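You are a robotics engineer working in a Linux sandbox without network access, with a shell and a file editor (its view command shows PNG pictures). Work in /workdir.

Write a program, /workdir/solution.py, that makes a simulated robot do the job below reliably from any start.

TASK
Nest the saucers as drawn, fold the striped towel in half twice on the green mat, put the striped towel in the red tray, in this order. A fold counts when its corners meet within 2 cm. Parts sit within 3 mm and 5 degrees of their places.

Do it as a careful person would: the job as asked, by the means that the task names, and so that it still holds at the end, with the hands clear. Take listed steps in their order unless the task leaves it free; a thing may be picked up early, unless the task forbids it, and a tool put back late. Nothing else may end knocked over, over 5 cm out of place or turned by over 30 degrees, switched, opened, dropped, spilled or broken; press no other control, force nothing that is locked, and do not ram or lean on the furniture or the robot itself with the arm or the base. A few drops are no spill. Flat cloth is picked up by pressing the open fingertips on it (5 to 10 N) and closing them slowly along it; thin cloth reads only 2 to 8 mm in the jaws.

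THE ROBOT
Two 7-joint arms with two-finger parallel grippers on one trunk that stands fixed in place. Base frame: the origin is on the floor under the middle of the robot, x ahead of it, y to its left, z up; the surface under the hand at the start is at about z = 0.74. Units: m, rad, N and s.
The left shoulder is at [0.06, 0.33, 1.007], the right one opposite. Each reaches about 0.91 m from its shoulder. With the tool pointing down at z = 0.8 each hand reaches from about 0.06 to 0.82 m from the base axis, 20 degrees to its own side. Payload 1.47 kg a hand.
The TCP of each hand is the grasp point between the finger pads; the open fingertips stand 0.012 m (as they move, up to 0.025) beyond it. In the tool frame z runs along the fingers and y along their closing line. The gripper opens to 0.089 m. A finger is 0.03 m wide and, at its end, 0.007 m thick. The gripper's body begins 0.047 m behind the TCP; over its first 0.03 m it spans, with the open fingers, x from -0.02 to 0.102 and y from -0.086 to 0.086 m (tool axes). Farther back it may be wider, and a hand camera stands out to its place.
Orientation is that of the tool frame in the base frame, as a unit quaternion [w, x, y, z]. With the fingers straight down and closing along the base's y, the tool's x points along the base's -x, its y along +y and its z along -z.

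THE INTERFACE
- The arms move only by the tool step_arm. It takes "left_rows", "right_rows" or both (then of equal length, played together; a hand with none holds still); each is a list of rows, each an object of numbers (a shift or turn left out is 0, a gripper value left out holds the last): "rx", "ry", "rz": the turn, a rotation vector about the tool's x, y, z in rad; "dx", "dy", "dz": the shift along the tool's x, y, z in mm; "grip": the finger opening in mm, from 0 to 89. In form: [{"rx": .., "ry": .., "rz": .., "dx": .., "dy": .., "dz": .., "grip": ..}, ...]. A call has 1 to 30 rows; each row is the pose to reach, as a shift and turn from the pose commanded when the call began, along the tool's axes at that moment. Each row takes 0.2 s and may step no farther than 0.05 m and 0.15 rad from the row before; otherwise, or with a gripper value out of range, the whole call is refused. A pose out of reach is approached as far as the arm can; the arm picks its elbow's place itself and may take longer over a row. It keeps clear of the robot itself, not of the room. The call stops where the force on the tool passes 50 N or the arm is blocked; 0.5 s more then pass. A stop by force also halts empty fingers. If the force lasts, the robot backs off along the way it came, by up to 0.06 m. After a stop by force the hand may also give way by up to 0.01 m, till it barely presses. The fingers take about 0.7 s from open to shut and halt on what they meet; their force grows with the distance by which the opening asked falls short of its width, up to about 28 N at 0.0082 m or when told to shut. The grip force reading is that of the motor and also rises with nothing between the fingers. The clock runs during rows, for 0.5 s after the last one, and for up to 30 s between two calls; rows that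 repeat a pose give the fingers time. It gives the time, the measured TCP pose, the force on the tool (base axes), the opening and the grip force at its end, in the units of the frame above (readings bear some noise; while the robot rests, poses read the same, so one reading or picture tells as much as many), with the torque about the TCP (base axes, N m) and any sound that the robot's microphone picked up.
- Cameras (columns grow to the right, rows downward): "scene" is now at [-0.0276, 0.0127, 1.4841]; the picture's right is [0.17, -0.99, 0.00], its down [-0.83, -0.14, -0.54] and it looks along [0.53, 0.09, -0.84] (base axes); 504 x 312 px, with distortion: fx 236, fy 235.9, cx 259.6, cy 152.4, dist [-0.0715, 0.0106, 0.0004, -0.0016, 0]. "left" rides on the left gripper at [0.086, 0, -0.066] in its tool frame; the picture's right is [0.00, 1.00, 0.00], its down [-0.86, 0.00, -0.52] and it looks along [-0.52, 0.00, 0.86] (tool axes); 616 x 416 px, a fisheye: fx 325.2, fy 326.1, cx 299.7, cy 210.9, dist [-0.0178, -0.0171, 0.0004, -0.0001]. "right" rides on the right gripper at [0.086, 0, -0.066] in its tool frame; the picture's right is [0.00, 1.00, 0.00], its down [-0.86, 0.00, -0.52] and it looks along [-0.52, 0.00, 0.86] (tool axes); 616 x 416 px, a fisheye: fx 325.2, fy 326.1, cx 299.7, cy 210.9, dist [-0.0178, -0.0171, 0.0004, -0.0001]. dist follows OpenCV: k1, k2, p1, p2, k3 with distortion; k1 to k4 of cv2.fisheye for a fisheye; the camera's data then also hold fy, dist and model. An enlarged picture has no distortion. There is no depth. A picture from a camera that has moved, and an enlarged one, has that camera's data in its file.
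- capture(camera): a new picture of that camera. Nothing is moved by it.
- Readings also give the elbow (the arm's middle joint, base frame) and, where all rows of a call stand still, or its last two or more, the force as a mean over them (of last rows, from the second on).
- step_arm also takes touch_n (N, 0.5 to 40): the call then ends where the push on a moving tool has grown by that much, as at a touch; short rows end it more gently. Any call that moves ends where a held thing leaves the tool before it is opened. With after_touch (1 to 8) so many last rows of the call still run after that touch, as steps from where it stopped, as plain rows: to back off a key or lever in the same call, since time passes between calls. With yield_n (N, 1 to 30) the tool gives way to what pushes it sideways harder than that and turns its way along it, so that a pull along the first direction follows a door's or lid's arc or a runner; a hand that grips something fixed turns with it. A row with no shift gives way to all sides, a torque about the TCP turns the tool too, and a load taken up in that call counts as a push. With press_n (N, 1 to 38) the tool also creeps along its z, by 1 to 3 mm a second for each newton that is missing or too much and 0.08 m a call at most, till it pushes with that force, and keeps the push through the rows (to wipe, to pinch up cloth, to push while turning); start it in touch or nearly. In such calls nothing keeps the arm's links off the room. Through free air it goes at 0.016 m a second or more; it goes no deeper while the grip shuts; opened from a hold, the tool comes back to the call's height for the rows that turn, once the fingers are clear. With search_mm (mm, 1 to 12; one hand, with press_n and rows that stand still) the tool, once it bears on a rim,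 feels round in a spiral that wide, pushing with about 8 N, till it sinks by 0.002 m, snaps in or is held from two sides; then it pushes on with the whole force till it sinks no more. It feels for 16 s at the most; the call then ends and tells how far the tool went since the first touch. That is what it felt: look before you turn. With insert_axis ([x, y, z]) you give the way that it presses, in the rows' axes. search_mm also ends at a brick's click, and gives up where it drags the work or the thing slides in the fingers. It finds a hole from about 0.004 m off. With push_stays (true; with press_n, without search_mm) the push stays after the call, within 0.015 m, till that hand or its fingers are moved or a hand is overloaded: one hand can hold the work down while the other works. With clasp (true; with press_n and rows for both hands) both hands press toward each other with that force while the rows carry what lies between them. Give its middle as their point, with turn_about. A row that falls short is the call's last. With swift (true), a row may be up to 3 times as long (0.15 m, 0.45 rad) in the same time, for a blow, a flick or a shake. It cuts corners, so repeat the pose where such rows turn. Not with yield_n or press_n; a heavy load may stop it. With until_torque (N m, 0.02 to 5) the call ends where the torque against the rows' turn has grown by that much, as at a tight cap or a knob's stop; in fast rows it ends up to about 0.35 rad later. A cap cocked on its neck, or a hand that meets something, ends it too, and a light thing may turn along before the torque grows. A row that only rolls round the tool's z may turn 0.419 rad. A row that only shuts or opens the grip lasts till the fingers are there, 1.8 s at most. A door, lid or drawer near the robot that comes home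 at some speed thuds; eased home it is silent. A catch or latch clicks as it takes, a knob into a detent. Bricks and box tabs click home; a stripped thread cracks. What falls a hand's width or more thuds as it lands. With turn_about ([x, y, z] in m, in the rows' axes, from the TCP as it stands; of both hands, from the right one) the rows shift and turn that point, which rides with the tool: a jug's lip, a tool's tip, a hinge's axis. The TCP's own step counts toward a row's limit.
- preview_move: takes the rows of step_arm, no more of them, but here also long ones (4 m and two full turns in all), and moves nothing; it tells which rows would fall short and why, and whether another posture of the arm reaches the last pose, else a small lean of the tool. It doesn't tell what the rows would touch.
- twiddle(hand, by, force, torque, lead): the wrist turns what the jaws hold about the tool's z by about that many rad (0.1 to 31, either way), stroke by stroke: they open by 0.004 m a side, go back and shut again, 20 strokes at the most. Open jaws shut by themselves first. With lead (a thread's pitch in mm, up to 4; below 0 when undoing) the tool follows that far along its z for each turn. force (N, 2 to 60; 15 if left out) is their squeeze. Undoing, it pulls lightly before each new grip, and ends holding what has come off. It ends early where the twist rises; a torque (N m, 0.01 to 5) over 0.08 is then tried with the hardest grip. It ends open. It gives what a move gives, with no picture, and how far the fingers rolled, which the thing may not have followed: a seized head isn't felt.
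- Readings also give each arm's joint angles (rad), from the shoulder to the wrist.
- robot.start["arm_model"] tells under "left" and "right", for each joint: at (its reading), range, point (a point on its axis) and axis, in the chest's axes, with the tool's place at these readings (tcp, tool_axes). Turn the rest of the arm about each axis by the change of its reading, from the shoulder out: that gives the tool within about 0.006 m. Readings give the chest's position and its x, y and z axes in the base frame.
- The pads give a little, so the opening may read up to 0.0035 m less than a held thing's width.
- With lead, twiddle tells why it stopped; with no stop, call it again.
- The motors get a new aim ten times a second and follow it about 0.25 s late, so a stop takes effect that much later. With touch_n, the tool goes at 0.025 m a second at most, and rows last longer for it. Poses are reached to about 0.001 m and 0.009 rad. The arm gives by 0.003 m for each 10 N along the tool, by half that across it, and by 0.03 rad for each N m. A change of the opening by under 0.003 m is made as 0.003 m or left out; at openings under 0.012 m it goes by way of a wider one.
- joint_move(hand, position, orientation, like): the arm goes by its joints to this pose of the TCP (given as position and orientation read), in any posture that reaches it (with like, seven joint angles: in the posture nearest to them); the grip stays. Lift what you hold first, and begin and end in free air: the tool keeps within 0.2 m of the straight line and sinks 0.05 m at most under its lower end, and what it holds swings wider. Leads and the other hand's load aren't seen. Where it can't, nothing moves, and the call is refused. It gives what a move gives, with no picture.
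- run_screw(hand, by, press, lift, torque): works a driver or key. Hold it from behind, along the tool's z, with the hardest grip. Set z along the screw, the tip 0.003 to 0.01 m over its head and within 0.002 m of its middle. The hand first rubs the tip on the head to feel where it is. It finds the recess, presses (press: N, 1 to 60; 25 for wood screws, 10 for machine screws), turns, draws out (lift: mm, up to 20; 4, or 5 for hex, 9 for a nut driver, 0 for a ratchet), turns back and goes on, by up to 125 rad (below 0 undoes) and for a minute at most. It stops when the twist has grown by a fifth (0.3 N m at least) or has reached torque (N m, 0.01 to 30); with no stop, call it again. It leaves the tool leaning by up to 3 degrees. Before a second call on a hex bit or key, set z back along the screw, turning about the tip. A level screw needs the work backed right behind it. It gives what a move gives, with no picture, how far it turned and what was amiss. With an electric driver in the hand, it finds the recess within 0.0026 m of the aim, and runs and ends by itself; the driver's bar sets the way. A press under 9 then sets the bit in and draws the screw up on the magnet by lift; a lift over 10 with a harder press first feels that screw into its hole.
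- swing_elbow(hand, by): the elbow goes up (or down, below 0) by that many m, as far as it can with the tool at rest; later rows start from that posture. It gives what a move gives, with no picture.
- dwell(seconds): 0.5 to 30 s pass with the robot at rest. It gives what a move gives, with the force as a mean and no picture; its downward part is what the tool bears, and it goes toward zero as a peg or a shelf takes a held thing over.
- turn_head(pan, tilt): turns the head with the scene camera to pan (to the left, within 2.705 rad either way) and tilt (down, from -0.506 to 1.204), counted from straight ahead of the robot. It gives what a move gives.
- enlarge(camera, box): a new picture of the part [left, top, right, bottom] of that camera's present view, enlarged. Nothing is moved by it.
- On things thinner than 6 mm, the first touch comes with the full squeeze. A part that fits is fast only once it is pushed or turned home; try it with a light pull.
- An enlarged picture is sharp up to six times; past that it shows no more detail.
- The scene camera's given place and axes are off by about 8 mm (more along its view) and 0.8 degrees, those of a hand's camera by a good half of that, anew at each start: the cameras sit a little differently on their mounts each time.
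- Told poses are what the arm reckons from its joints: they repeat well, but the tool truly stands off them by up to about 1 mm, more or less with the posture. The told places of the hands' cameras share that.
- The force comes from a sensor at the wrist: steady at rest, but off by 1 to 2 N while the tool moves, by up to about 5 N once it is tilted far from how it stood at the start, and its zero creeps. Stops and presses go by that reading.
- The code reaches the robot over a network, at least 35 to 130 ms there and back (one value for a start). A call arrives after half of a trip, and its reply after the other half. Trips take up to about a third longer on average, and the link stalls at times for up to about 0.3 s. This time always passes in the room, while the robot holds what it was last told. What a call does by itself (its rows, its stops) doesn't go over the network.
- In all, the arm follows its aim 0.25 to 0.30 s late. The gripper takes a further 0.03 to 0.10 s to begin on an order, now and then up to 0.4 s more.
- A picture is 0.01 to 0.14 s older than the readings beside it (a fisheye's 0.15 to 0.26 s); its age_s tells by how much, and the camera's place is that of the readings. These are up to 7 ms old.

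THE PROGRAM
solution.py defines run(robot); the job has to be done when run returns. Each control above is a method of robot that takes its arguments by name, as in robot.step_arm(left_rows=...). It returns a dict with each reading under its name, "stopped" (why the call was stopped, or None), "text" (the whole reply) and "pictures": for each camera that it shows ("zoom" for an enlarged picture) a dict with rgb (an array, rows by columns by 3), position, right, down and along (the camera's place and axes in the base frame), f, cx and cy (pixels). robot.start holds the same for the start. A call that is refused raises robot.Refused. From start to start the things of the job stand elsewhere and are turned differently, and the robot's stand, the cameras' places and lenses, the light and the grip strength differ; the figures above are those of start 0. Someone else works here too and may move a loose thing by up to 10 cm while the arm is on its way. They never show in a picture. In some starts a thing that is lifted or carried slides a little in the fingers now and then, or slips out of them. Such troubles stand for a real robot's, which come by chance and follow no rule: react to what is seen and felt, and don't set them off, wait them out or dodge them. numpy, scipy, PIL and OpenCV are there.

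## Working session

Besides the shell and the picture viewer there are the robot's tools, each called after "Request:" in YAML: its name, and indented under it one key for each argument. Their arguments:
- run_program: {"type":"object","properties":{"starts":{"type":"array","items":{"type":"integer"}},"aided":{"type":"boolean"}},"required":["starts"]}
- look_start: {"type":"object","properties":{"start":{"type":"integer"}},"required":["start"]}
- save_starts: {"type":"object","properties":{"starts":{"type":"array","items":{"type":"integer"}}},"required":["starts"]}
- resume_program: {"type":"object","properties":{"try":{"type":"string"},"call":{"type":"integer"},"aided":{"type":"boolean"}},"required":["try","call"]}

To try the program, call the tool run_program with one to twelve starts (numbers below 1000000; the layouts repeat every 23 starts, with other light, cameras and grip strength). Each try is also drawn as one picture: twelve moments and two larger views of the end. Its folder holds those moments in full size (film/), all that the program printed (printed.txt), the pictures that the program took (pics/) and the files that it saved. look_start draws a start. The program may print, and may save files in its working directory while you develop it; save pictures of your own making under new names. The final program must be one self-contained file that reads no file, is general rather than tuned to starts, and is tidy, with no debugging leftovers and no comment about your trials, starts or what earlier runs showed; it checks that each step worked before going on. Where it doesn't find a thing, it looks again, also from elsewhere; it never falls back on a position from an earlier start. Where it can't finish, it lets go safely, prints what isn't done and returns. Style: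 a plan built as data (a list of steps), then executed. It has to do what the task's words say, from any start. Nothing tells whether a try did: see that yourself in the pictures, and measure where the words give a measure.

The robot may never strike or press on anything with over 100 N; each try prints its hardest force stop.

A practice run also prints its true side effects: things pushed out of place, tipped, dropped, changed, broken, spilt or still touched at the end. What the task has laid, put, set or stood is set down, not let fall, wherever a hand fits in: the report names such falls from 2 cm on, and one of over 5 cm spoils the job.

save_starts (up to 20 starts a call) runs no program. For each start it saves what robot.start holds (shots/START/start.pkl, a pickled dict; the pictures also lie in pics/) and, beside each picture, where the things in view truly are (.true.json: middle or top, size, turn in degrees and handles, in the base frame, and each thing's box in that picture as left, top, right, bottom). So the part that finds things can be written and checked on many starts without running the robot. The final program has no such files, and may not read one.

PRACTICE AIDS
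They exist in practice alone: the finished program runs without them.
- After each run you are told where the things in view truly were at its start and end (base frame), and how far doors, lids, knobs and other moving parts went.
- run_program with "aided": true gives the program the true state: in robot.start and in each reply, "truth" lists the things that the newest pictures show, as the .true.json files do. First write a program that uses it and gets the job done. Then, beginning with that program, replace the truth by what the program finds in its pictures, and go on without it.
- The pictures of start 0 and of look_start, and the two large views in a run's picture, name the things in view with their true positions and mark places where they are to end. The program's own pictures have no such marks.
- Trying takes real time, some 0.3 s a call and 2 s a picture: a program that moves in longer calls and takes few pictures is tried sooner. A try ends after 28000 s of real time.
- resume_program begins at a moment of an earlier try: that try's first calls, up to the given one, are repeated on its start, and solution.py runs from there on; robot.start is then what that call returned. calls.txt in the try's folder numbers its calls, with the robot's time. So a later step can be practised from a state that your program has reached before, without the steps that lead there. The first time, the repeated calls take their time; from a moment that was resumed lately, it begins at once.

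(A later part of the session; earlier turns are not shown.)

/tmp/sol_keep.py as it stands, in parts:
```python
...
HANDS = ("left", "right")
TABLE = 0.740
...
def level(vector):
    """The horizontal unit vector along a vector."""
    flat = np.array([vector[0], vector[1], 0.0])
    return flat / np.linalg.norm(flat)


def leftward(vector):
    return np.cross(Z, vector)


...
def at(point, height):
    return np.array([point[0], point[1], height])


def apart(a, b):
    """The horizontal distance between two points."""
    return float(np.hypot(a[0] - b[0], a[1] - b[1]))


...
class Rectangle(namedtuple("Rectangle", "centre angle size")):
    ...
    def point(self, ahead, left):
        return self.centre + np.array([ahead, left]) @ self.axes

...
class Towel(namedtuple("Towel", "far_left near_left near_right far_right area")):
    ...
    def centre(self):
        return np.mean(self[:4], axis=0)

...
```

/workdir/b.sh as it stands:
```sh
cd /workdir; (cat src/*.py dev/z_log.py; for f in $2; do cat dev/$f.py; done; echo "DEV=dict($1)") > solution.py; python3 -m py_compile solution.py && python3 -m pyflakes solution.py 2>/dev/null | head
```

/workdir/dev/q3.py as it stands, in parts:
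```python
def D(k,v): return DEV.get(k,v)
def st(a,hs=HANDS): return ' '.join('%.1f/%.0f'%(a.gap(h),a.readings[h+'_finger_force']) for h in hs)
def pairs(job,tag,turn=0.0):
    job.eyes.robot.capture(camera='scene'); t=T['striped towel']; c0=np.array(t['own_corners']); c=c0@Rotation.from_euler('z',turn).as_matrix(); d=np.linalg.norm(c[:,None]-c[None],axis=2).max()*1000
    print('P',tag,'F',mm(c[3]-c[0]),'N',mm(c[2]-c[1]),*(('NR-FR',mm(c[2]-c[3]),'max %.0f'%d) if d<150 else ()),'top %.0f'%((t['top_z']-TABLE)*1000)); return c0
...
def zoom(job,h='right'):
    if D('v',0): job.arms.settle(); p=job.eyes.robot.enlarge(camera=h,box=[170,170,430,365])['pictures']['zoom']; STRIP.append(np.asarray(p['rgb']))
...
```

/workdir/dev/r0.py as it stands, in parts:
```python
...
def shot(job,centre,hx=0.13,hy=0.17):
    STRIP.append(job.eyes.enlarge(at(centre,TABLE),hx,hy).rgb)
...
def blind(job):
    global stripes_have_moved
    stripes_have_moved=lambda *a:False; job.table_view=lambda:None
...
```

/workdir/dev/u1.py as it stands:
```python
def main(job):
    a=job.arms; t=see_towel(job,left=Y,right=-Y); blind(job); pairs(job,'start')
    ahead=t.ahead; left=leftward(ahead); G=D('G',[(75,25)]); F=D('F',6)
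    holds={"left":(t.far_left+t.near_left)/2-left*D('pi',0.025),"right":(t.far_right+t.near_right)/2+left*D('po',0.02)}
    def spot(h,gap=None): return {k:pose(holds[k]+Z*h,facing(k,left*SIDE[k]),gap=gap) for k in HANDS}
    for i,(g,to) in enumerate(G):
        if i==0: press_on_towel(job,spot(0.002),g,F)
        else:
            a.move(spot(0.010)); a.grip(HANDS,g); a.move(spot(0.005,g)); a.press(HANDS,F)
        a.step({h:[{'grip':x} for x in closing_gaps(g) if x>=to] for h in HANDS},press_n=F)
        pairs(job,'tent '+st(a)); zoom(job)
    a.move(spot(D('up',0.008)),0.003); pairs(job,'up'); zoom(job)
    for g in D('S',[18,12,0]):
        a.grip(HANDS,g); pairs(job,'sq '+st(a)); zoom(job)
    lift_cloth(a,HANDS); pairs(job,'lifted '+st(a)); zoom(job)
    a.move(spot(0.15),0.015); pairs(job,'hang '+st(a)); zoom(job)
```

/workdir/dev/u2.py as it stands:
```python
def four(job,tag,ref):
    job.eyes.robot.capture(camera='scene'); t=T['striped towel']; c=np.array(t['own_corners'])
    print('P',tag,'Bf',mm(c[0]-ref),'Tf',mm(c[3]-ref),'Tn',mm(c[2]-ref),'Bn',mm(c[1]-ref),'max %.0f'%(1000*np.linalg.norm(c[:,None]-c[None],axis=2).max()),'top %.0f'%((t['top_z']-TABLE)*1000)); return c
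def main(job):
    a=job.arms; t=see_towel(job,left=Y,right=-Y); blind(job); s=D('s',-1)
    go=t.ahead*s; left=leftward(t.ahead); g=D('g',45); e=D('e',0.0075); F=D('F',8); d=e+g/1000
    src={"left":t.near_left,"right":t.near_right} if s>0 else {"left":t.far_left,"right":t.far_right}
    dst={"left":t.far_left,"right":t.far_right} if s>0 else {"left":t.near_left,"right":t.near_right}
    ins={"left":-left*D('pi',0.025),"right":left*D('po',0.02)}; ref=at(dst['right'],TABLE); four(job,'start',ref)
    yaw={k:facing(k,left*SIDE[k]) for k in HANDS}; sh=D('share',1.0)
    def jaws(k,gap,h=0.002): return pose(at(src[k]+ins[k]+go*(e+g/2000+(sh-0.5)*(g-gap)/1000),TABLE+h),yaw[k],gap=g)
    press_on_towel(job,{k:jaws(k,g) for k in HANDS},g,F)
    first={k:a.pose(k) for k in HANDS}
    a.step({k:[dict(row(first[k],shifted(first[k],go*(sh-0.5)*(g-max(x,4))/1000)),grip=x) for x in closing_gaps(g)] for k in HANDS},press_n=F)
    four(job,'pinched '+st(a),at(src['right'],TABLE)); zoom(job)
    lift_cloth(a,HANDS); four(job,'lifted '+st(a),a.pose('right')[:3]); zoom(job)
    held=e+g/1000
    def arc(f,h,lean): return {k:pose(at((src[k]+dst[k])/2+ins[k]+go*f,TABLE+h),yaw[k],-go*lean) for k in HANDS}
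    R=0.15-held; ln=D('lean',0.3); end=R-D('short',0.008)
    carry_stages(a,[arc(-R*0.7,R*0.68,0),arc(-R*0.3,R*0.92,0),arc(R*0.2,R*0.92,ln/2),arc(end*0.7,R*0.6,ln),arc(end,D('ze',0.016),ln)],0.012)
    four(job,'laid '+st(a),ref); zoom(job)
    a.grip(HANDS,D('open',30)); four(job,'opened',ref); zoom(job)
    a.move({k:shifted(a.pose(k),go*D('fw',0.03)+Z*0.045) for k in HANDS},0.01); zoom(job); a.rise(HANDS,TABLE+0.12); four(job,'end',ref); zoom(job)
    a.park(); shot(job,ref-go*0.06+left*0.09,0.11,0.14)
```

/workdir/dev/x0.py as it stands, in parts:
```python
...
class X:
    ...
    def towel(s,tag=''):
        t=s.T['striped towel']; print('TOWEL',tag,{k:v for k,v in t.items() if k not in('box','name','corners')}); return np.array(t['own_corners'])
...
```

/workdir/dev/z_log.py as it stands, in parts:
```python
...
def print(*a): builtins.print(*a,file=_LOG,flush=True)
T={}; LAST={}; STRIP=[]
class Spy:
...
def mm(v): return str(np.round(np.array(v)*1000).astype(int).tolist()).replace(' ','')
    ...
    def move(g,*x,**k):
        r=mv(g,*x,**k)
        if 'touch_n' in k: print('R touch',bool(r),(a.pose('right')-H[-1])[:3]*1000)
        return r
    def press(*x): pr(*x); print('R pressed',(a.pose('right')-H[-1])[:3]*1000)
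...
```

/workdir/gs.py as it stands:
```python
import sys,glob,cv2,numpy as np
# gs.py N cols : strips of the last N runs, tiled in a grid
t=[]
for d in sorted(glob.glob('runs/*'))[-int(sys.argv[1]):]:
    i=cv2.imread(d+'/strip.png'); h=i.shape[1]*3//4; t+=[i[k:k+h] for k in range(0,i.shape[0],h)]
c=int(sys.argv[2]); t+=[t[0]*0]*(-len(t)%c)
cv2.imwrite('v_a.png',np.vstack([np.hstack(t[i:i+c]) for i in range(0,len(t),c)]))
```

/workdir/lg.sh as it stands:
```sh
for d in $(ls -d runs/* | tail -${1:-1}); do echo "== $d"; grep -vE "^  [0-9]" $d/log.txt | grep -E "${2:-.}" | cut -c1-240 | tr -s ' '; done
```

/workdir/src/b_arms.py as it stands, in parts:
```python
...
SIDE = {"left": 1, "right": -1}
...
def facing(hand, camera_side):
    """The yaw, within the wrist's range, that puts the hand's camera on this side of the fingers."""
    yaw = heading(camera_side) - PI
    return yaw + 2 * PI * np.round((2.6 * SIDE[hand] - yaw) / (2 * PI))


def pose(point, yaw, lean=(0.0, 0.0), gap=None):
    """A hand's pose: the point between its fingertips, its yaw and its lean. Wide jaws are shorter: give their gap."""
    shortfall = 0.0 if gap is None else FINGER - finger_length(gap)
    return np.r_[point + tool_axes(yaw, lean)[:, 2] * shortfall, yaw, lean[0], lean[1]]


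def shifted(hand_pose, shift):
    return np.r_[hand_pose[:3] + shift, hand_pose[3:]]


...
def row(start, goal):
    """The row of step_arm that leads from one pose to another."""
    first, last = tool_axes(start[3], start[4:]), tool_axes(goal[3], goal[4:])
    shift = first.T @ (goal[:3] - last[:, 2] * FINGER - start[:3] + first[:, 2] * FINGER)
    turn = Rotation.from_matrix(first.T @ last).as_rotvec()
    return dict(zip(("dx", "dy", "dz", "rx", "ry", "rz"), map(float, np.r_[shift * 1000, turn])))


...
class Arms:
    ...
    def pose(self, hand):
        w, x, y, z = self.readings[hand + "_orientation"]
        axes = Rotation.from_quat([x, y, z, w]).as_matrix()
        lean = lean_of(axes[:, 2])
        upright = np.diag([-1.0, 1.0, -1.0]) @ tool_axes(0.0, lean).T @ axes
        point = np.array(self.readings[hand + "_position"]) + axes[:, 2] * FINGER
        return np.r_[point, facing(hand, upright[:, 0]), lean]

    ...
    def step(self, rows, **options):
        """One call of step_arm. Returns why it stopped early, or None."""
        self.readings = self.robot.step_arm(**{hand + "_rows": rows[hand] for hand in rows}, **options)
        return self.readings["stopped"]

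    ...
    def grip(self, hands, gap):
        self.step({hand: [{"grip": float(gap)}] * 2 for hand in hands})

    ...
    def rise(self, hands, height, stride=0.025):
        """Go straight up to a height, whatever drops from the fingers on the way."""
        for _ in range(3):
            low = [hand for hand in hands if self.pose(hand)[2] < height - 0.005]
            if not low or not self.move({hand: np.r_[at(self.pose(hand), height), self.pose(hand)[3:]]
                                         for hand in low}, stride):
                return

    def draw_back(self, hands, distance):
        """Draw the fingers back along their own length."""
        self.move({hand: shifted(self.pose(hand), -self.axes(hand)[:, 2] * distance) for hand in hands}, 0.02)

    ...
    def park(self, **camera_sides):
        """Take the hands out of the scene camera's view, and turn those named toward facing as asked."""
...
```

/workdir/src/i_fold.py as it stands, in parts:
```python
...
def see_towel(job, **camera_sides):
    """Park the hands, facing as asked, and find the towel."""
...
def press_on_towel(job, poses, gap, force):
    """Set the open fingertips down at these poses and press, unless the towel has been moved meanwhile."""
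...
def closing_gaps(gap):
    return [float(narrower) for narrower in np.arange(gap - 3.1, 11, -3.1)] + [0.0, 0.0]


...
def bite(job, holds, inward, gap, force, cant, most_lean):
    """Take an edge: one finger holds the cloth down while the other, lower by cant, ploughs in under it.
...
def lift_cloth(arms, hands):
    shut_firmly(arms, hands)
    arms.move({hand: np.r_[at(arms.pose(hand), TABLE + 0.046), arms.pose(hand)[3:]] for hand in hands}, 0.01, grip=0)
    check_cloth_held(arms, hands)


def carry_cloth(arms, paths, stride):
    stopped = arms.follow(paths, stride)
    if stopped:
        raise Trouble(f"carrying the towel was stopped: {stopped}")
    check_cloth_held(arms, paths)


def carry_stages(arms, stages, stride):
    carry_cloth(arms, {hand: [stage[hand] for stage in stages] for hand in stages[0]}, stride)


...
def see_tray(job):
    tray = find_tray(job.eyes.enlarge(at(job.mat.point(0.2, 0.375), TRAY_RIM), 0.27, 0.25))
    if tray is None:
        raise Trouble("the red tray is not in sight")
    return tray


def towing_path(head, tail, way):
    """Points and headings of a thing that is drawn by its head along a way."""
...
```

```bash
cd /workdir; sh lg.sh 2 "^(P|END|CRASH|  +#)"; python3 gs.py 2 4
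```

```text
== runs/141_start2
P start Bf [301,6,1] Tf [298,7,6] Tn [1,3,4] Bn [6,7,1] max 300 top 15
P pinched 5.9/12 5.9/4 Bf [-50,6,1] Tf [-64,5,2] Tn [-295,-2,4] Bn [-295,3,1] max 245 top 32
P lifted 5.3/22 4.3/22 Bf [24,-12,-20] Tf [14,-14,-10] Tn [-215,-21,-35] Bn [-215,-16,-38] max 240 top 69
P laid 5.3/22 4.3/22 Bf [121,13,7] Tf [108,9,12] Tn [5,4,4] Bn [6,9,1] max 116 top 43
P opened Bf [121,15,9] Tf [110,11,10] Tn [6,4,4] Bn [6,9,1] max 116 top 39
P end Bf [119,14,9] Tf [108,8,10] Tn [6,3,4] Bn [7,8,1] max 114 top 30
== runs/142_start2
P start Bf [301,6,1] Tf [298,7,6] Tn [1,3,4] Bn [6,7,1] max 300 top 15
P pinched 9.3/20 4.0/22 Bf [14,7,1] Tf [4,7,2] Tn [-232,-2,4] Bn [-237,5,1] max 251 top 34
P lifted 8.7/19 4.0/22 Bf [25,-19,-17] Tf [15,-15,-8] Tn [-214,-27,-37] Bn [-218,-20,-40] max 244 top 73
P laid 8.7/19 4.0/22 Bf [119,5,6] Tf [108,8,17] Tn [78,0,7] Bn [74,7,1] max 45 top 47
P opened Bf [130,10,7] Tf [115,15,9] Tn [77,0,4] Bn [74,7,1] max 56 top 46
P end Bf [127,9,7] Tf [111,17,13] Tn [77,0,4] Bn [74,7,1] max 53 top 41
```

View /workdir/v_a.png

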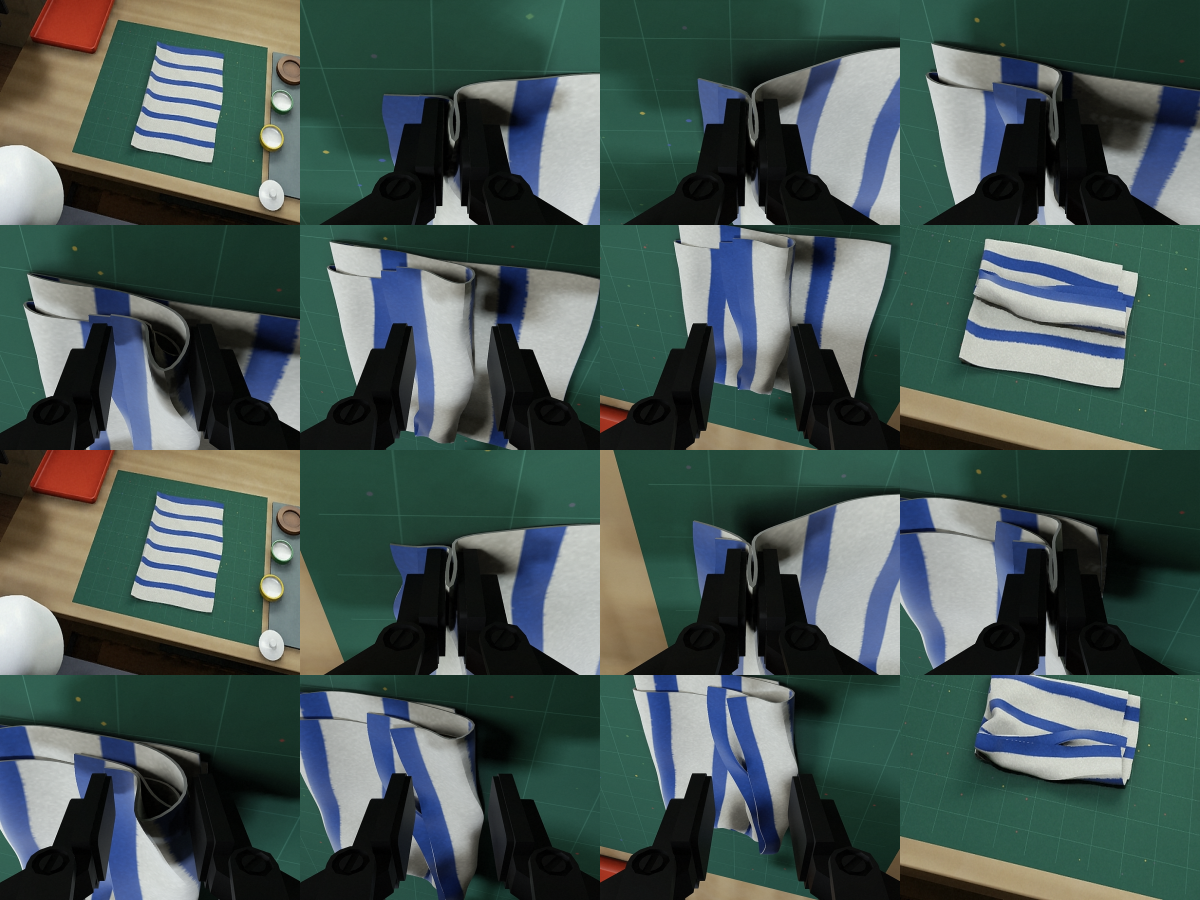

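```bash
cd /workdir; python3 - <<'EOF'
s=open('dev/u2.py').read()
i=s.index("    a.grip(HANDS,D('open',30))")
s=s[:i]+'''    first={k:a.pose(k) for k in HANDS}; o=D('open',60)
    a.step({k:[dict(row(first[k],shifted(first[k],go*(x-4)/2000)),grip=float(x)) for x in np.linspace(4,o,5)[1:]] for k in HANDS}); four(job,'opened',ref); zoom(job)
    for i in range(3):
        a.move({k:shifted(a.pose(k),go*D('fw',0.03)+Z*D('rz',0.0)) for k in HANDS},0.01); four(job,'sweep',ref); zoom(job)
    a.rise(HANDS,TABLE+0.12); four(job,'end',ref)
    a.park(); shot(job,ref-go*0.06+left*0.09,0.11,0.14)
'''
s=s.replace("at(src['right'],TABLE)); zoom(job)","at(src['right'],TABLE))").replace("a.pose('right')[:3]); zoom(job)","a.pose('right')[:3])").replace("pairs(job,'start')","")
open('dev/u2.py','w').write(s)
EOF
sh b.sh "$(cat dev/m2.txt),v=1,s=-1,g=75,share=1.0,lean=0.0" "r0 q3 u2"
```

```text
(no output)
```

Request:
resume_program:
  try: "135_start2"
  call: 77
  aided: true

```text
start 2: the program ran to its end; ended at 192 s after 41 calls; force stops 0; side effects: none; picture: runs/143_start2/film.png
truly, at the start (base frame, m): blue mixing saucer middle [0.295, -0.347, 0.755], turned -71.0 degrees; green mixing saucer middle [0.503, -0.18, 0.755], turned 83.0 degrees; yellow mixing saucer middle [0.405, -0.156, 0.755], turned 110.0 degrees; orange mixing saucer middle [0.593, -0.335, 0.755], turned 157.0 degrees; red mixing saucer middle [0.43, -0.354, 0.755], turned -104.0 degrees; saucer lid middle [0.279, -0.161, 0.759], turned 6.0 degrees; striped towel middle [0.371, 0.467, 0.732], its own corners [[0.49, 0.613, 0.635], [0.198, 0.625, 0.682], [0.258, 0.246, 0.742], [0.553, 0.295, 0.744]], 86% lying open; green mat top [0.475, 0.1, 0.74], turned -90.0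 degrees; linen tray top [0.675, 0.475, 0.744], turned -90.0 degrees; saucer board middle [0.475, -0.255, 0.743], turned -90.0 degrees; saucer stand middle [0.605, -0.207, 0.753], turned -90.0 degrees; red tray middle [0.675, 0.475, 0.752], turned -90.0 degrees
truly, at the end (base frame, m): blue mixing saucer middle [0.295, -0.347, 0.755], turned -71.0 degrees; green mixing saucer middle [0.503, -0.18, 0.755], turned 83.0 degrees; yellow mixing saucer middle [0.405, -0.156, 0.755], turned 110.0 degrees; orange mixing saucer middle [0.593, -0.335, 0.755], turned 157.0 degrees; red mixing saucer middle [0.43, -0.354, 0.755], turned -104.0 degrees; saucer lid middle [0.279, -0.161, 0.759], turned 6.0 degrees; striped towel middle [0.401, 0.091, 0.747], its own corners [[0.439, 0.004, 0.769], [0.33, -0.006, 0.741], [0.329, -0.011, 0.744], [0.413, 0.007, 0.754]], 27% lying open; green mat top [0.475, 0.1, 0.74], turned -90.0 degrees; linen tray top [0.675, 0.475, 0.744], turned -90.0 degrees; saucer board middle [0.475, -0.255, 0.743], turned -90.0 degrees; red tray middle [0.675, 0.475, 0.752], turned -90.0 degrees; saucer stand middle [0.605, -0.207, 0.753], turned -90.0 degrees
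```

```bash
cd /workdir; sh lg.sh 1 "^(P|END|CRASH|  +#)"; python3 gs.py 1 4
```

```text
== runs/143_start2
P start Bf [301,6,1] Tf [298,7,6] Tn [1,3,4] Bn [6,7,1] max 300 top 15
P pinched 4.3/13 4.7/4 Bf [-37,6,1] Tf [-62,4,3] Tn [-296,-1,4] Bn [-295,4,1] max 259 top 32
P lifted 4.0/22 4.0/22 Bf [34,-9,-32] Tf [13,-17,-12] Tn [-215,-20,-36] Bn [-214,-15,-39] max 249 top 70
P laid 4.0/22 4.0/22 Bf [131,14,15] Tf [105,6,7] Tn [6,6,4] Bn [7,11,1] max 126 top 45
P opened Bf [125,11,14] Tf [100,5,12] Tn [6,6,4] Bn [7,11,1] max 120 top 47
P sweep Bf [126,21,15] Tf [90,17,13] Tn [6,6,4] Bn [7,11,1] max 121 top 31
P sweep Bf [126,21,16] Tf [90,17,13] Tn [6,6,4] Bn [7,11,1] max 122 top 30
P sweep Bf [116,21,29] Tf [90,24,14] Tn [6,6,4] Bn [7,11,1] max 114 top 34
P end Bf [116,21,29] Tf [90,24,14] Tn [6,6,4] Bn [7,11,1] max 114 top 34
```

View /workdir/v_a.png

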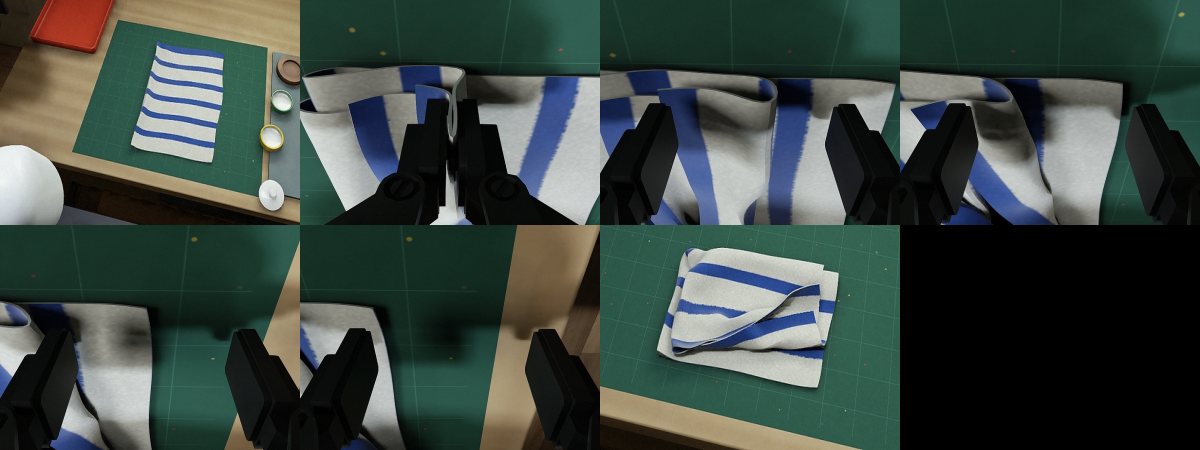

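```bash
cd /workdir; cat > dev/s2.py <<'EOF'
def quad(job,tag,fw):
    job.eyes.robot.capture(camera='scene'); t=T['striped towel']; c=np.array(t['own_corners']); o=np.argsort(c[:,2]) if 'ord' not in LAST else LAST['ord']; LAST['ord']=o
    R=np.array([fw,leftward(fw),Z]); print('P',tag,' '.join(mm(R@(c[i]-c[o[0]])) for i in o[1:]),'max %.0f'%(1000*np.linalg.norm(c[:,None]-c[None],axis=2).max()))
def main(job):
    arms=job.arms; towel=see_towel(job,left=X); tray=see_tray(job); blind(job)
    side=level(towel.far_left-towel.near_left); forward=leftward(side); spine=(towel.far_left+towel.near_left)/2+side*D('off',0.0); d=D('d',0.024)
    quad(job,'start',forward); shot(job,towel.centre,0.11,0.14)
    bite(job,{"left":(spine-forward*d,facing("left",side))},-forward,d*1000+16,9,D('cant',0.005),D('ml',0.18)); zoom(job,'left')
    lift_cloth(arms,["left"]); quad(job,'lifted '+st(arms,['left']),forward); zoom(job,'left')
    head=at(arms.pose("left"),TABLE)
    way=[tray.point(-0.29,-0.05),tray.point(-0.22,0.04),tray.point(-0.1,0.03),tray.point(0.07,0.0)]
    tp=towing_path(head,head-forward*0.14,way); H=D('H',0.06)
    path=[pose(at(p,TABLE+H),facing("left",-leftward(f)),-f*0.2) for p,f in tp]
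    for idx in np.array_split(np.arange(len(path)),4):
        carry_cloth(arms,{"left":[path[i] for i in idx]},0.02); quad(job,'tow',tp[idx[-1]][1]); shot(job,arms.pose('left')[:3]-tp[idx[-1]][1]*0.1,0.15,0.19)
    carry_cloth(arms,{"left":[pose(at(tray.point(0.10,0.0),TABLE+0.025),path[-1][3],path[-1][4:]*2)]},0.02)
    arms.grip(["left"],22); arms.draw_back(["left"],0.08); arms.park(); quad(job,'tray',X); shot(job,tray.centre,0.14,0.15)
EOF
sh b.sh "$(cat dev/m2.txt),v=1" "r0 s2"
```

```text
(no output)
```

Request:
resume_program:
  try: "121_start2"
  call: 113
  aided: true

```text
start 2: the program ran to its end; ended at 201 s after 4 calls; force stops 0; side effects: none; picture: runs/144_start2/film.png
truly, at the start (base frame, m): blue mixing saucer middle [0.295, -0.347, 0.755], turned -71.0 degrees; green mixing saucer middle [0.503, -0.18, 0.755], turned 83.0 degrees; yellow mixing saucer middle [0.405, -0.156, 0.755], turned 110.0 degrees; orange mixing saucer middle [0.593, -0.335, 0.755], turned 157.0 degrees; red mixing saucer middle [0.43, -0.354, 0.755], turned -104.0 degrees; saucer lid middle [0.279, -0.161, 0.759], turned 6.0 degrees; striped towel middle [0.371, 0.467, 0.732], its own corners [[0.49, 0.613, 0.635], [0.198, 0.625, 0.682], [0.258, 0.246, 0.742], [0.553, 0.295, 0.744]], 86% lying open; green mat top [0.475, 0.1, 0.74], turned -90.0 degrees; linen tray top [0.675, 0.475, 0.744], turned -90.0 degrees; saucer board middle [0.475, -0.255, 0.743], turned -90.0 degrees; saucer stand middle [0.605, -0.207, 0.753], turned -90.0 degrees; red tray middle [0.675, 0.475, 0.752], turned -90.0 degrees
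truly, at the end (base frame, m): blue mixing saucer middle [0.295, -0.347, 0.755], turned -71.0 degrees; green mixing saucer middle [0.503, -0.18, 0.755], turned 83.0 degrees; yellow mixing saucer middle [0.405, -0.156, 0.755], turned 110.0 degrees; orange mixing saucer middle [0.593, -0.335, 0.755], turned 157.0 degrees; red mixing saucer middle [0.43, -0.354, 0.755], turned -104.0 degrees; saucer lid middle [0.279, -0.161, 0.759], turned 6.0 degrees; striped towel middle [0.453, 0.043, 0.746], its own corners [[0.537, -0.052, 0.741], [0.526, -0.048, 0.742], [0.513, -0.062, 0.741], [0.524, -0.062, 0.749]], 27% lying open; green mat top [0.475, 0.1, 0.74], turned -90.0 degrees; linen tray top [0.675, 0.475, 0.744], turned -90.0 degrees; saucer board middle [0.475, -0.255, 0.743], turned -90.0 degrees; red tray middle [0.675, 0.475, 0.752], turned -90.0 degrees; saucer stand middle [0.605, -0.207, 0.753], turned -90.0 degrees
```

```bash
cd /workdir; sh lg.sh 1 "^(P|END|CRASH|  +#)"; python3 gs.py 1 5
```

```text
== runs/144_start2
CRASH ['File "solution.py", line 1368, in run', 'File "solution.py", line 1390, in main'] NameError: name 'D' is not defined
```

View /workdir/v_a.png

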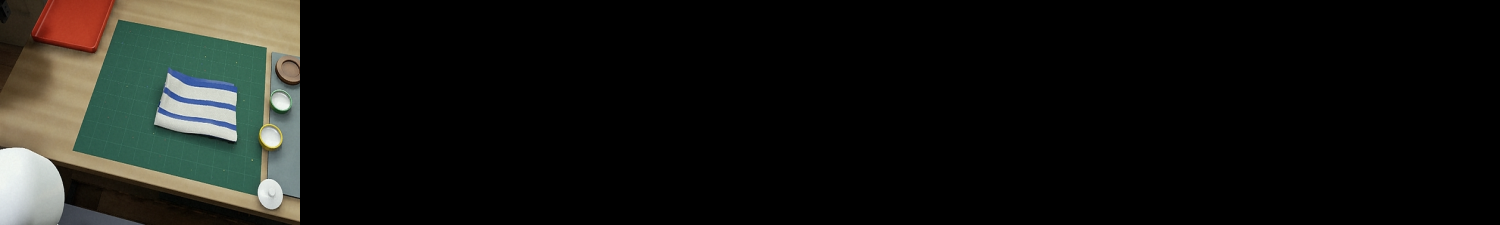

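```bash
cd /workdir; echo "def D(k,v): return DEV.get(k,v)" >> dev/r0.py; sh b.sh "$(cat dev/m2.txt),v=1" "r0 s2"
```

```text
(no output)
```

Request:
resume_program:
  try: "121_start2"
  call: 113
  aided: true

```text
start 2: the program ran to its end; ended at 239 s after 37 calls; force stops 0; side effects: none; picture: runs/145_start2/film.png
truly, at the start (base frame, m): blue mixing saucer middle [0.295, -0.347, 0.755], turned -71.0 degrees; green mixing saucer middle [0.503, -0.18, 0.755], turned 83.0 degrees; yellow mixing saucer middle [0.405, -0.156, 0.755], turned 110.0 degrees; orange mixing saucer middle [0.593, -0.335, 0.755], turned 157.0 degrees; red mixing saucer middle [0.43, -0.354, 0.755], turned -104.0 degrees; saucer lid middle [0.279, -0.161, 0.759], turned 6.0 degrees; striped towel middle [0.371, 0.467, 0.732], its own corners [[0.49, 0.613, 0.635], [0.198, 0.625, 0.682], [0.258, 0.246, 0.742], [0.553, 0.295, 0.744]], 86% lying open; green mat top [0.475, 0.1, 0.74], turned -90.0 degrees; linen tray top [0.675, 0.475, 0.744], turned -90.0 degrees; saucer board middle [0.475, -0.255, 0.743], turned -90.0 degrees; saucer stand middle [0.605, -0.207, 0.753], turned -90.0 degrees; red tray middle [0.675, 0.475, 0.752], turned -90.0 degrees
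truly, at the end (base frame, m): blue mixing saucer middle [0.295, -0.347, 0.755], turned -71.0 degrees; green mixing saucer middle [0.503, -0.18, 0.755], turned 83.0 degrees; yellow mixing saucer middle [0.405, -0.156, 0.755], turned 110.0 degrees; orange mixing saucer middle [0.593, -0.335, 0.755], turned 157.0 degrees; red mixing saucer middle [0.43, -0.354, 0.755], turned -104.0 degrees; saucer lid middle [0.279, -0.161, 0.759], turned 6.0 degrees; striped towel middle [0.661, 0.461, 0.751], its own corners [[0.592, 0.374, 0.759], [0.544, 0.413, 0.762], [0.54, 0.445, 0.782], [0.592, 0.382, 0.755]], 29% lying open; green mat top [0.475, 0.1, 0.74], turned -90.0 degrees; linen tray top [0.675, 0.475, 0.744], turned -90.0 degrees; saucer board middle [0.475, -0.255, 0.743], turned -90.0 degrees; red tray middle [0.675, 0.475, 0.752], turned -90.0 degrees; saucer stand middle [0.605, -0.207, 0.753], turned -90.0 degrees
truly, parts that move: light switch rocker turns from -7 (shut) to 7 (open) degrees: 7 at the start, 7 to 7 on the way, 7 at the end
```

```bash
cd /workdir; sh lg.sh 1 "^(P|END|CRASH|  +#)"; python3 gs.py 1 5
```

```text
== runs/145_start2
P start [-11,24,0] [4,11,1] [-10,13,8] max 26
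P lifted 9.6/18 [-10,24,0] [5,11,1] [-5,13,9] max 26
P tow [-10,24,0] [4,11,0] [-3,12,9] max 27
P tow [-10,24,0] [5,11,0] [-2,13,9] max 26
P tow [-9,24,0] [5,11,0] [-1,12,9] max 26
P tow [-44,73,24] [-31,41,9] [2,10,-3] max 89
P tray [-52,71,23] [-48,39,3] [0,8,-4] max 91
```

View /workdir/v_a.png

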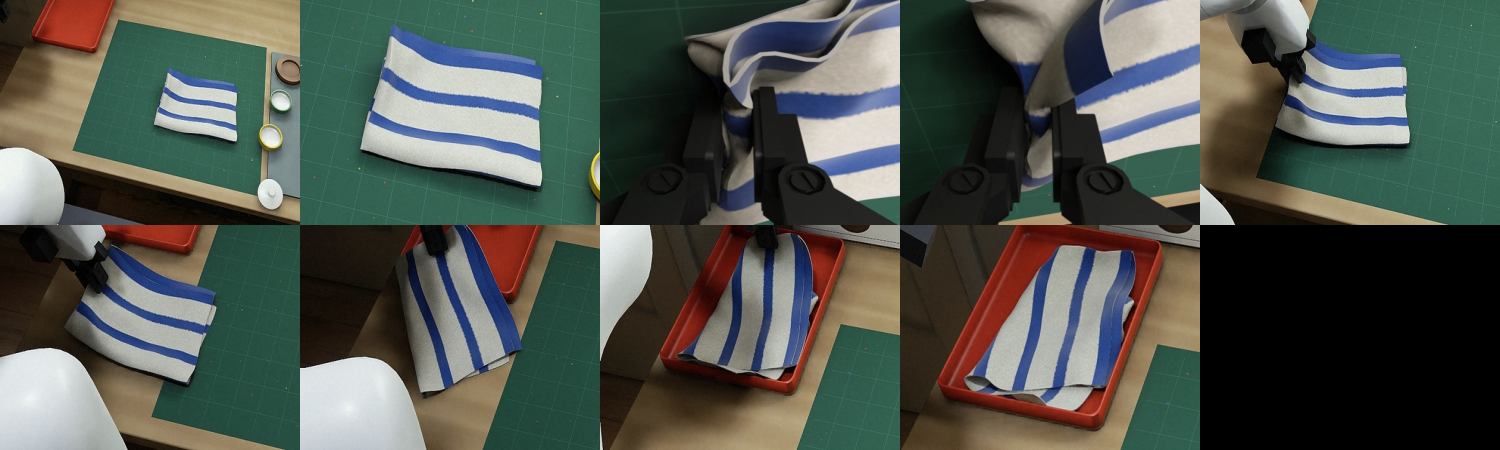

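```bash
cd /workdir; python3 - <<'EOF'
s=open('dev/s2.py').read()
i=s.index("    way=[")
s=s[:i]+'''    H=D('H',0.07); way=[tray.point(-0.08,-0.36),tray.point(0.05,-0.33),tray.point(0.04,-0.25),tray.point(0.0,-0.14)]
    tp=towing_path(head,head-forward*0.13,way)
    carry_cloth(arms,{"left":[pose(at(p,TABLE+0.03),facing("left",-leftward(f)),-f*0.2) for p,f in tp]},0.02); quad(job,'tow',tp[-1][1]); shot(job,arms.pose('left')[:3]-Y*0.1,0.15,0.19)
    for y,h in ((-0.13,H),(-0.08,H),(-0.04,0.045),(0.02,0.04),(0.085,0.03)):
        carry_cloth(arms,{"left":[pose(at(tray.point(0,y),TABLE+h),facing("left",X),(0,-0.2))]},0.02); quad(job,'y%.2f'%y,Y)
        if y>-0.1: shot(job,arms.pose('left')[:3]-Y*0.1,0.15,0.19)
    arms.grip(["left"],22); arms.draw_back(["left"],0.08); arms.park(); quad(job,'tray',Y); shot(job,tray.centre,0.14,0.15)
'''
s=s.replace("; shot(job,towel.centre,0.11,0.14)","")
open('dev/s2.py','w').write(s)
EOF
sh b.sh "$(cat dev/m2.txt),v=1" "r0 s2"
```

```text
(no output)
```

Request:
resume_program:
  try: "121_start2"
  call: 113
  aided: true

```text
start 2: the program ran to its end; ended at 240 s after 41 calls; force stops 0; side effects: none; picture: runs/146_start2/film.png
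truly, at the start (base frame, m): blue mixing saucer middle [0.295, -0.347, 0.755], turned -71.0 degrees; green mixing saucer middle [0.503, -0.18, 0.755], turned 83.0 degrees; yellow mixing saucer middle [0.405, -0.156, 0.755], turned 110.0 degrees; orange mixing saucer middle [0.593, -0.335, 0.755], turned 157.0 degrees; red mixing saucer middle [0.43, -0.354, 0.755], turned -104.0 degrees; saucer lid middle [0.279, -0.161, 0.759], turned 6.0 degrees; striped towel middle [0.371, 0.467, 0.732], its own corners [[0.49, 0.613, 0.635], [0.198, 0.625, 0.682], [0.258, 0.246, 0.742], [0.553, 0.295, 0.744]], 86% lying open; green mat top [0.475, 0.1, 0.74], turned -90.0 degrees; linen tray top [0.675, 0.475, 0.744], turned -90.0 degrees; saucer board middle [0.475, -0.255, 0.743], turned -90.0 degrees; saucer stand middle [0.605, -0.207, 0.753], turned -90.0 degrees; red tray middle [0.675, 0.475, 0.752], turned -90.0 degrees
truly, at the end (base frame, m): blue mixing saucer middle [0.295, -0.347, 0.755], turned -71.0 degrees; green mixing saucer middle [0.503, -0.18, 0.755], turned 83.0 degrees; yellow mixing saucer middle [0.405, -0.156, 0.755], turned 110.0 degrees; orange mixing saucer middle [0.593, -0.335, 0.755], turned 157.0 degrees; red mixing saucer middle [0.43, -0.354, 0.755], turned -104.0 degrees; saucer lid middle [0.279, -0.161, 0.759], turned 6.0 degrees; striped towel middle [0.661, 0.441, 0.753], its own corners [[0.729, 0.374, 0.767], [0.654, 0.31, 0.741], [0.634, 0.297, 0.741], [0.719, 0.38, 0.774]], 32% lying open; green mat top [0.475, 0.1, 0.74], turned -90.0 degrees; linen tray top [0.675, 0.475, 0.744], turned -90.0 degrees; saucer board middle [0.475, -0.255, 0.743], turned -90.0 degrees; red tray middle [0.675, 0.475, 0.752], turned -90.0 degrees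; saucer stand middle [0.605, -0.207, 0.753], turned -90.0 degrees
```

```bash
cd /workdir; sh lg.sh 1 "^(P|END|CRASH|  +#)"; python3 gs.py 1 5
```

```text
== runs/146_start2
P start [-11,24,0] [4,11,1] [-10,13,8] max 26
P lifted 9.9/20 [-10,24,0] [5,11,1] [-4,13,9] max 26
P tow [-78,91,-3] [-70,72,-3] [2,12,6] max 120
P y-0.13 [-71,97,-3] [-65,76,-3] [4,12,7] max 120
P y-0.08 [-76,93,-3] [-69,73,-3] [3,12,7] max 120
P y-0.04 [-76,97,-3] [-70,77,-3] [3,12,6] max 123
P y0.02 [-77,100,-3] [-69,80,-2] [2,12,4] max 126
P y0.09 [-77,96,-26] [-64,75,-26] [6,11,7] max 126
P tray [-77,95,-26] [-64,75,-26] [6,10,7] max 125
```

View /workdir/v_a.png

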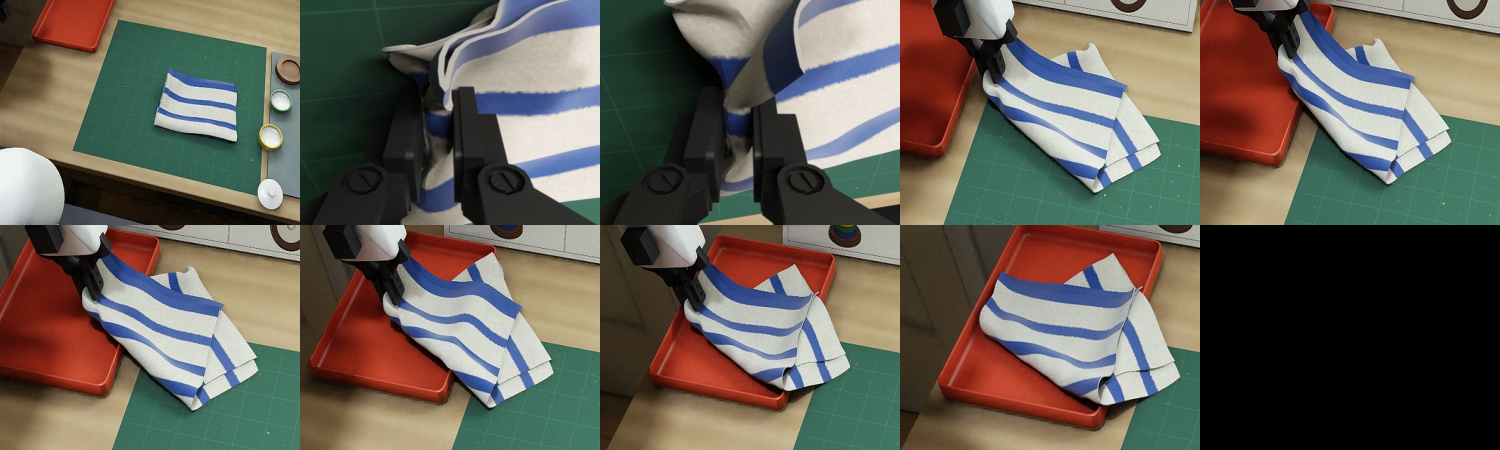

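```bash
cd /workdir; cat > dev/u3.py <<'EOF'
def quad(job,tag,fw=X):
    job.eyes.robot.capture(camera='scene'); t=T['striped towel']; c=np.array(t['own_corners'])
    R=np.array([fw,leftward(fw),Z]); print('P',tag,' '.join(n+mm(R@(c[i]-c[0])) for n,i in (('Tb',3),('Bt',1),('Tt',2))),'max %.0f'%(1000*np.linalg.norm(c[:,None]-c[None],axis=2).max())); return c
def fold_ahead(job):
    a=job.arms; t=see_towel(job,left=Y,right=-Y); pairs(job,'start')
    ahead=t.ahead; left=leftward(ahead); g=D('g',75); F=D('F',8); fs=D('fs',0.0225); L=0.15-fs
    holds={"left":(t.far_left+t.near_left)/2-left*D('pi',0.025),"right":(t.far_right+t.near_right)/2+left*D('po',0.02)}
    fsk={'right':fs,'left':D('fl',fs)}; gk={'right':g,'left':D('gl',g)}
    def spot(k,h,gap): return pose(holds[k]+ahead*(fsk[k]-gap/2000)+Z*h,facing(k,left*SIDE[k]))
    press_on_towel(job,{k:spot(k,0.002,g) for k in HANDS},g,F)
    a.step({k:[dict(row(spot(k,0,g),spot(k,0,max(x,4))),grip=x) for x in closing_gaps(g)] for k in HANDS},press_n=F)
    s=st(a); lift_cloth(a,HANDS); pairs(job,'lifted '+s+' > '+st(a)); zoom(job)
    half=apart(*holds.values())/2; y=max(0.0,job.mat.centre[1]-0.04) if job.mat.centre[1]>-0.02 else job.mat.centre[1]+0.05
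    def line(x,h,lean): return {k:pose(np.array([x,y+half*SIDE[k],TABLE+h]),facing(k,Y*SIDE[k]),(-lean,0.0)) for k in HANDS}
    x0=max(job.mat.centre[0]-0.18,0.35); dr=D('drag',0.03); ln=D('lean',0.6)
    carry_stages(a,[{k:spot(k,0.09,4) for k in HANDS},{k:spot(k,L+0.03,4) for k in HANDS},line(x0,L+0.03,0)],0.015); quad(job,'hang')
    carry_stages(a,[line(x0+0.01,L,0),line(x0+L,D('ze',0.014)+0.01,ln),line(x0+L+dr,D('ze',0.014),ln)],0.012); quad(job,'laid')
    a.grip(HANDS,20); a.draw_back(HANDS,0.07); quad(job,'fold2')
def stroke(job):
    a=job.arms; a.park(); c=quad(job,'before'); shot(job,c[0]+[0.05,0.06,0],0.09,0.12)
    for i in range(D('n',2)):
        need=at(c[[0,1,3]].mean(0)-c[2],0)
        if np.linalg.norm(need)<0.006: break
        p=at(c[2]+X*0.02+Y*0.025,TABLE+0.012); yaw=facing('right',-Y)
        a.move({'right':pose(p+Z*0.05,yaw)},grip=12); a.move({'right':pose(p,yaw)},0.02); a.press(['right'],D('Fs',2))
        a.move({'right':shifted(a.pose('right'),need)},0.004,press_n=D('Fs',2)); a.rise(['right'],TABLE+0.06); c=quad(job,'stroked'); zoom(job)
    a.park(); shot(job,c[0]+[0.05,0.06,0],0.09,0.12)
def main(job):
    for f in (fold_across,fold_ahead,stroke)[D('a',1):D('b',3)]: f(job)
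EOF
sh b.sh "$(cat dev/m2.txt),v=1" "r0 q3 u3"
```

```text
(no output)
```

Request:
resume_program:
  try: "135_start2"
  call: 77
  aided: true

```text
start 2: the program ran to its end; ended at 213 s after 48 calls; force stops 0; side effects: none; picture: runs/147_start2/film.png
truly, at the start (base frame, m): blue mixing saucer middle [0.295, -0.347, 0.755], turned -71.0 degrees; green mixing saucer middle [0.503, -0.18, 0.755], turned 83.0 degrees; yellow mixing saucer middle [0.405, -0.156, 0.755], turned 110.0 degrees; orange mixing saucer middle [0.593, -0.335, 0.755], turned 157.0 degrees; red mixing saucer middle [0.43, -0.354, 0.755], turned -104.0 degrees; saucer lid middle [0.279, -0.161, 0.759], turned 6.0 degrees; striped towel middle [0.371, 0.467, 0.732], its own corners [[0.49, 0.613, 0.635], [0.198, 0.625, 0.682], [0.258, 0.246, 0.742], [0.553, 0.295, 0.744]], 86% lying open; green mat top [0.475, 0.1, 0.74], turned -90.0 degrees; linen tray top [0.675, 0.475, 0.744], turned -90.0 degrees; saucer board middle [0.475, -0.255, 0.743], turned -90.0 degrees; saucer stand middle [0.605, -0.207, 0.753], turned -90.0 degrees; red tray middle [0.675, 0.475, 0.752], turned -90.0 degrees
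truly, at the end (base frame, m): blue mixing saucer middle [0.295, -0.347, 0.755], turned -71.0 degrees; green mixing saucer middle [0.503, -0.18, 0.755], turned 83.0 degrees; yellow mixing saucer middle [0.405, -0.156, 0.755], turned 110.0 degrees; orange mixing saucer middle [0.593, -0.335, 0.755], turned 157.0 degrees; red mixing saucer middle [0.43, -0.354, 0.755], turned -104.0 degrees; saucer lid middle [0.279, -0.161, 0.759], turned 6.0 degrees; striped towel middle [0.449, 0.081, 0.746], its own corners [[0.33, 0.046, 0.741], [0.362, 0.007, 0.744], [0.354, 0.005, 0.746], [0.342, 0.017, 0.741]], 27% lying open; green mat top [0.475, 0.1, 0.74], turned -90.0 degrees; linen tray top [0.675, 0.475, 0.744], turned -90.0 degrees; saucer board middle [0.475, -0.255, 0.743], turned -90.0 degrees; red tray middle [0.675, 0.475, 0.752], turned -90.0 degrees; saucer stand middle [0.605, -0.207, 0.753], turned -90.0 degrees
```

```bash
cd /workdir; sh lg.sh 1 "^(P|END|CRASH|  +#)"; python3 gs.py 1 5
```

```text
== runs/147_start2
P start F [-3,1,5] N [-5,-4,3] top 15
P lifted 8.1/19 4.0/22 > 4.0/22 4.0/22 F [-2,-3,4] N [3,-8,2] top 69
P hang Tb[19,-16,15] Bt[-7,-17,45] Tt[-9,-27,51] max 58
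P laid Tb[16,-25,-1] Bt[40,-31,1] Tt[45,-43,1] max 62
P fold2 Tb[16,-25,0] Bt[40,-31,2] Tt[44,-43,2] max 62
P before Tb[16,-25,0] Bt[40,-31,2] Tt[44,-43,2] max 62
P stroked Tb[14,-28,0] Bt[35,-35,2] Tt[35,-45,3] max 57
P stroked Tb[12,-29,0] Bt[32,-39,3] Tt[24,-41,5] max 51
```

View /workdir/v_a.png

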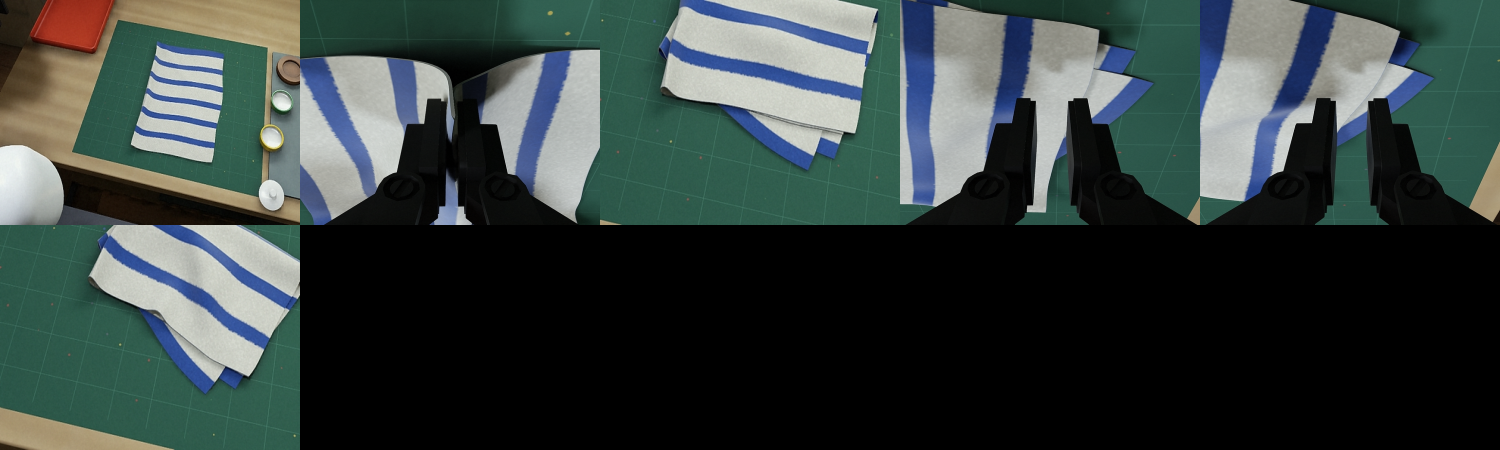

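```bash
cd /workdir; python3 - <<'EOF'
s=open('dev/s2.py').read()
i=s.index("    H=D('H',0.07)")
s=s[:i]+'''    way=[tray.point(-0.33,-0.06),tray.point(-0.25,0.04),tray.point(-0.17,0.03)]
    tp=towing_path(head,head-forward*0.13,way); n=len(tp); H=D('H',0.06)
    tp+=towing_path(tp[-1][0],tp[-1][0]-tp[-1][1]*0.13,[tray.point(-0.08,0.03),tray.point(0.08,0.005)])
    path=[pose(at(p,TABLE+(0.035 if i<n-3 else H if (p-tray.centre)[0]<-0.08 else 0.04)),facing("left",-leftward(f)),-f*0.2) for i,(p,f) in enumerate(tp)]
    for idx in [np.arange(n)]+np.array_split(np.arange(n,len(path)),4):
        carry_cloth(arms,{"left":[path[i] for i in idx]},0.02); quad(job,'tow',tp[idx[-1]][1]); shot(job,arms.pose('left')[:3]-tp[idx[-1]][1]*0.1,0.15,0.19)
    carry_cloth(arms,{"left":[pose(at(tray.point(0.09,0.0),TABLE+0.02),path[-1][3],path[-1][4:]*2)]},0.02)
    arms.grip(["left"],22); arms.draw_back(["left"],0.08); arms.park(); quad(job,'tray',X); shot(job,tray.centre,0.14,0.15)
'''
open('dev/s2.py','w').write(s)
EOF
sh b.sh "$(cat dev/m2.txt),v=1,d=0.042,cant=0.007" "r0 s2"
```

```text
(no output)
```

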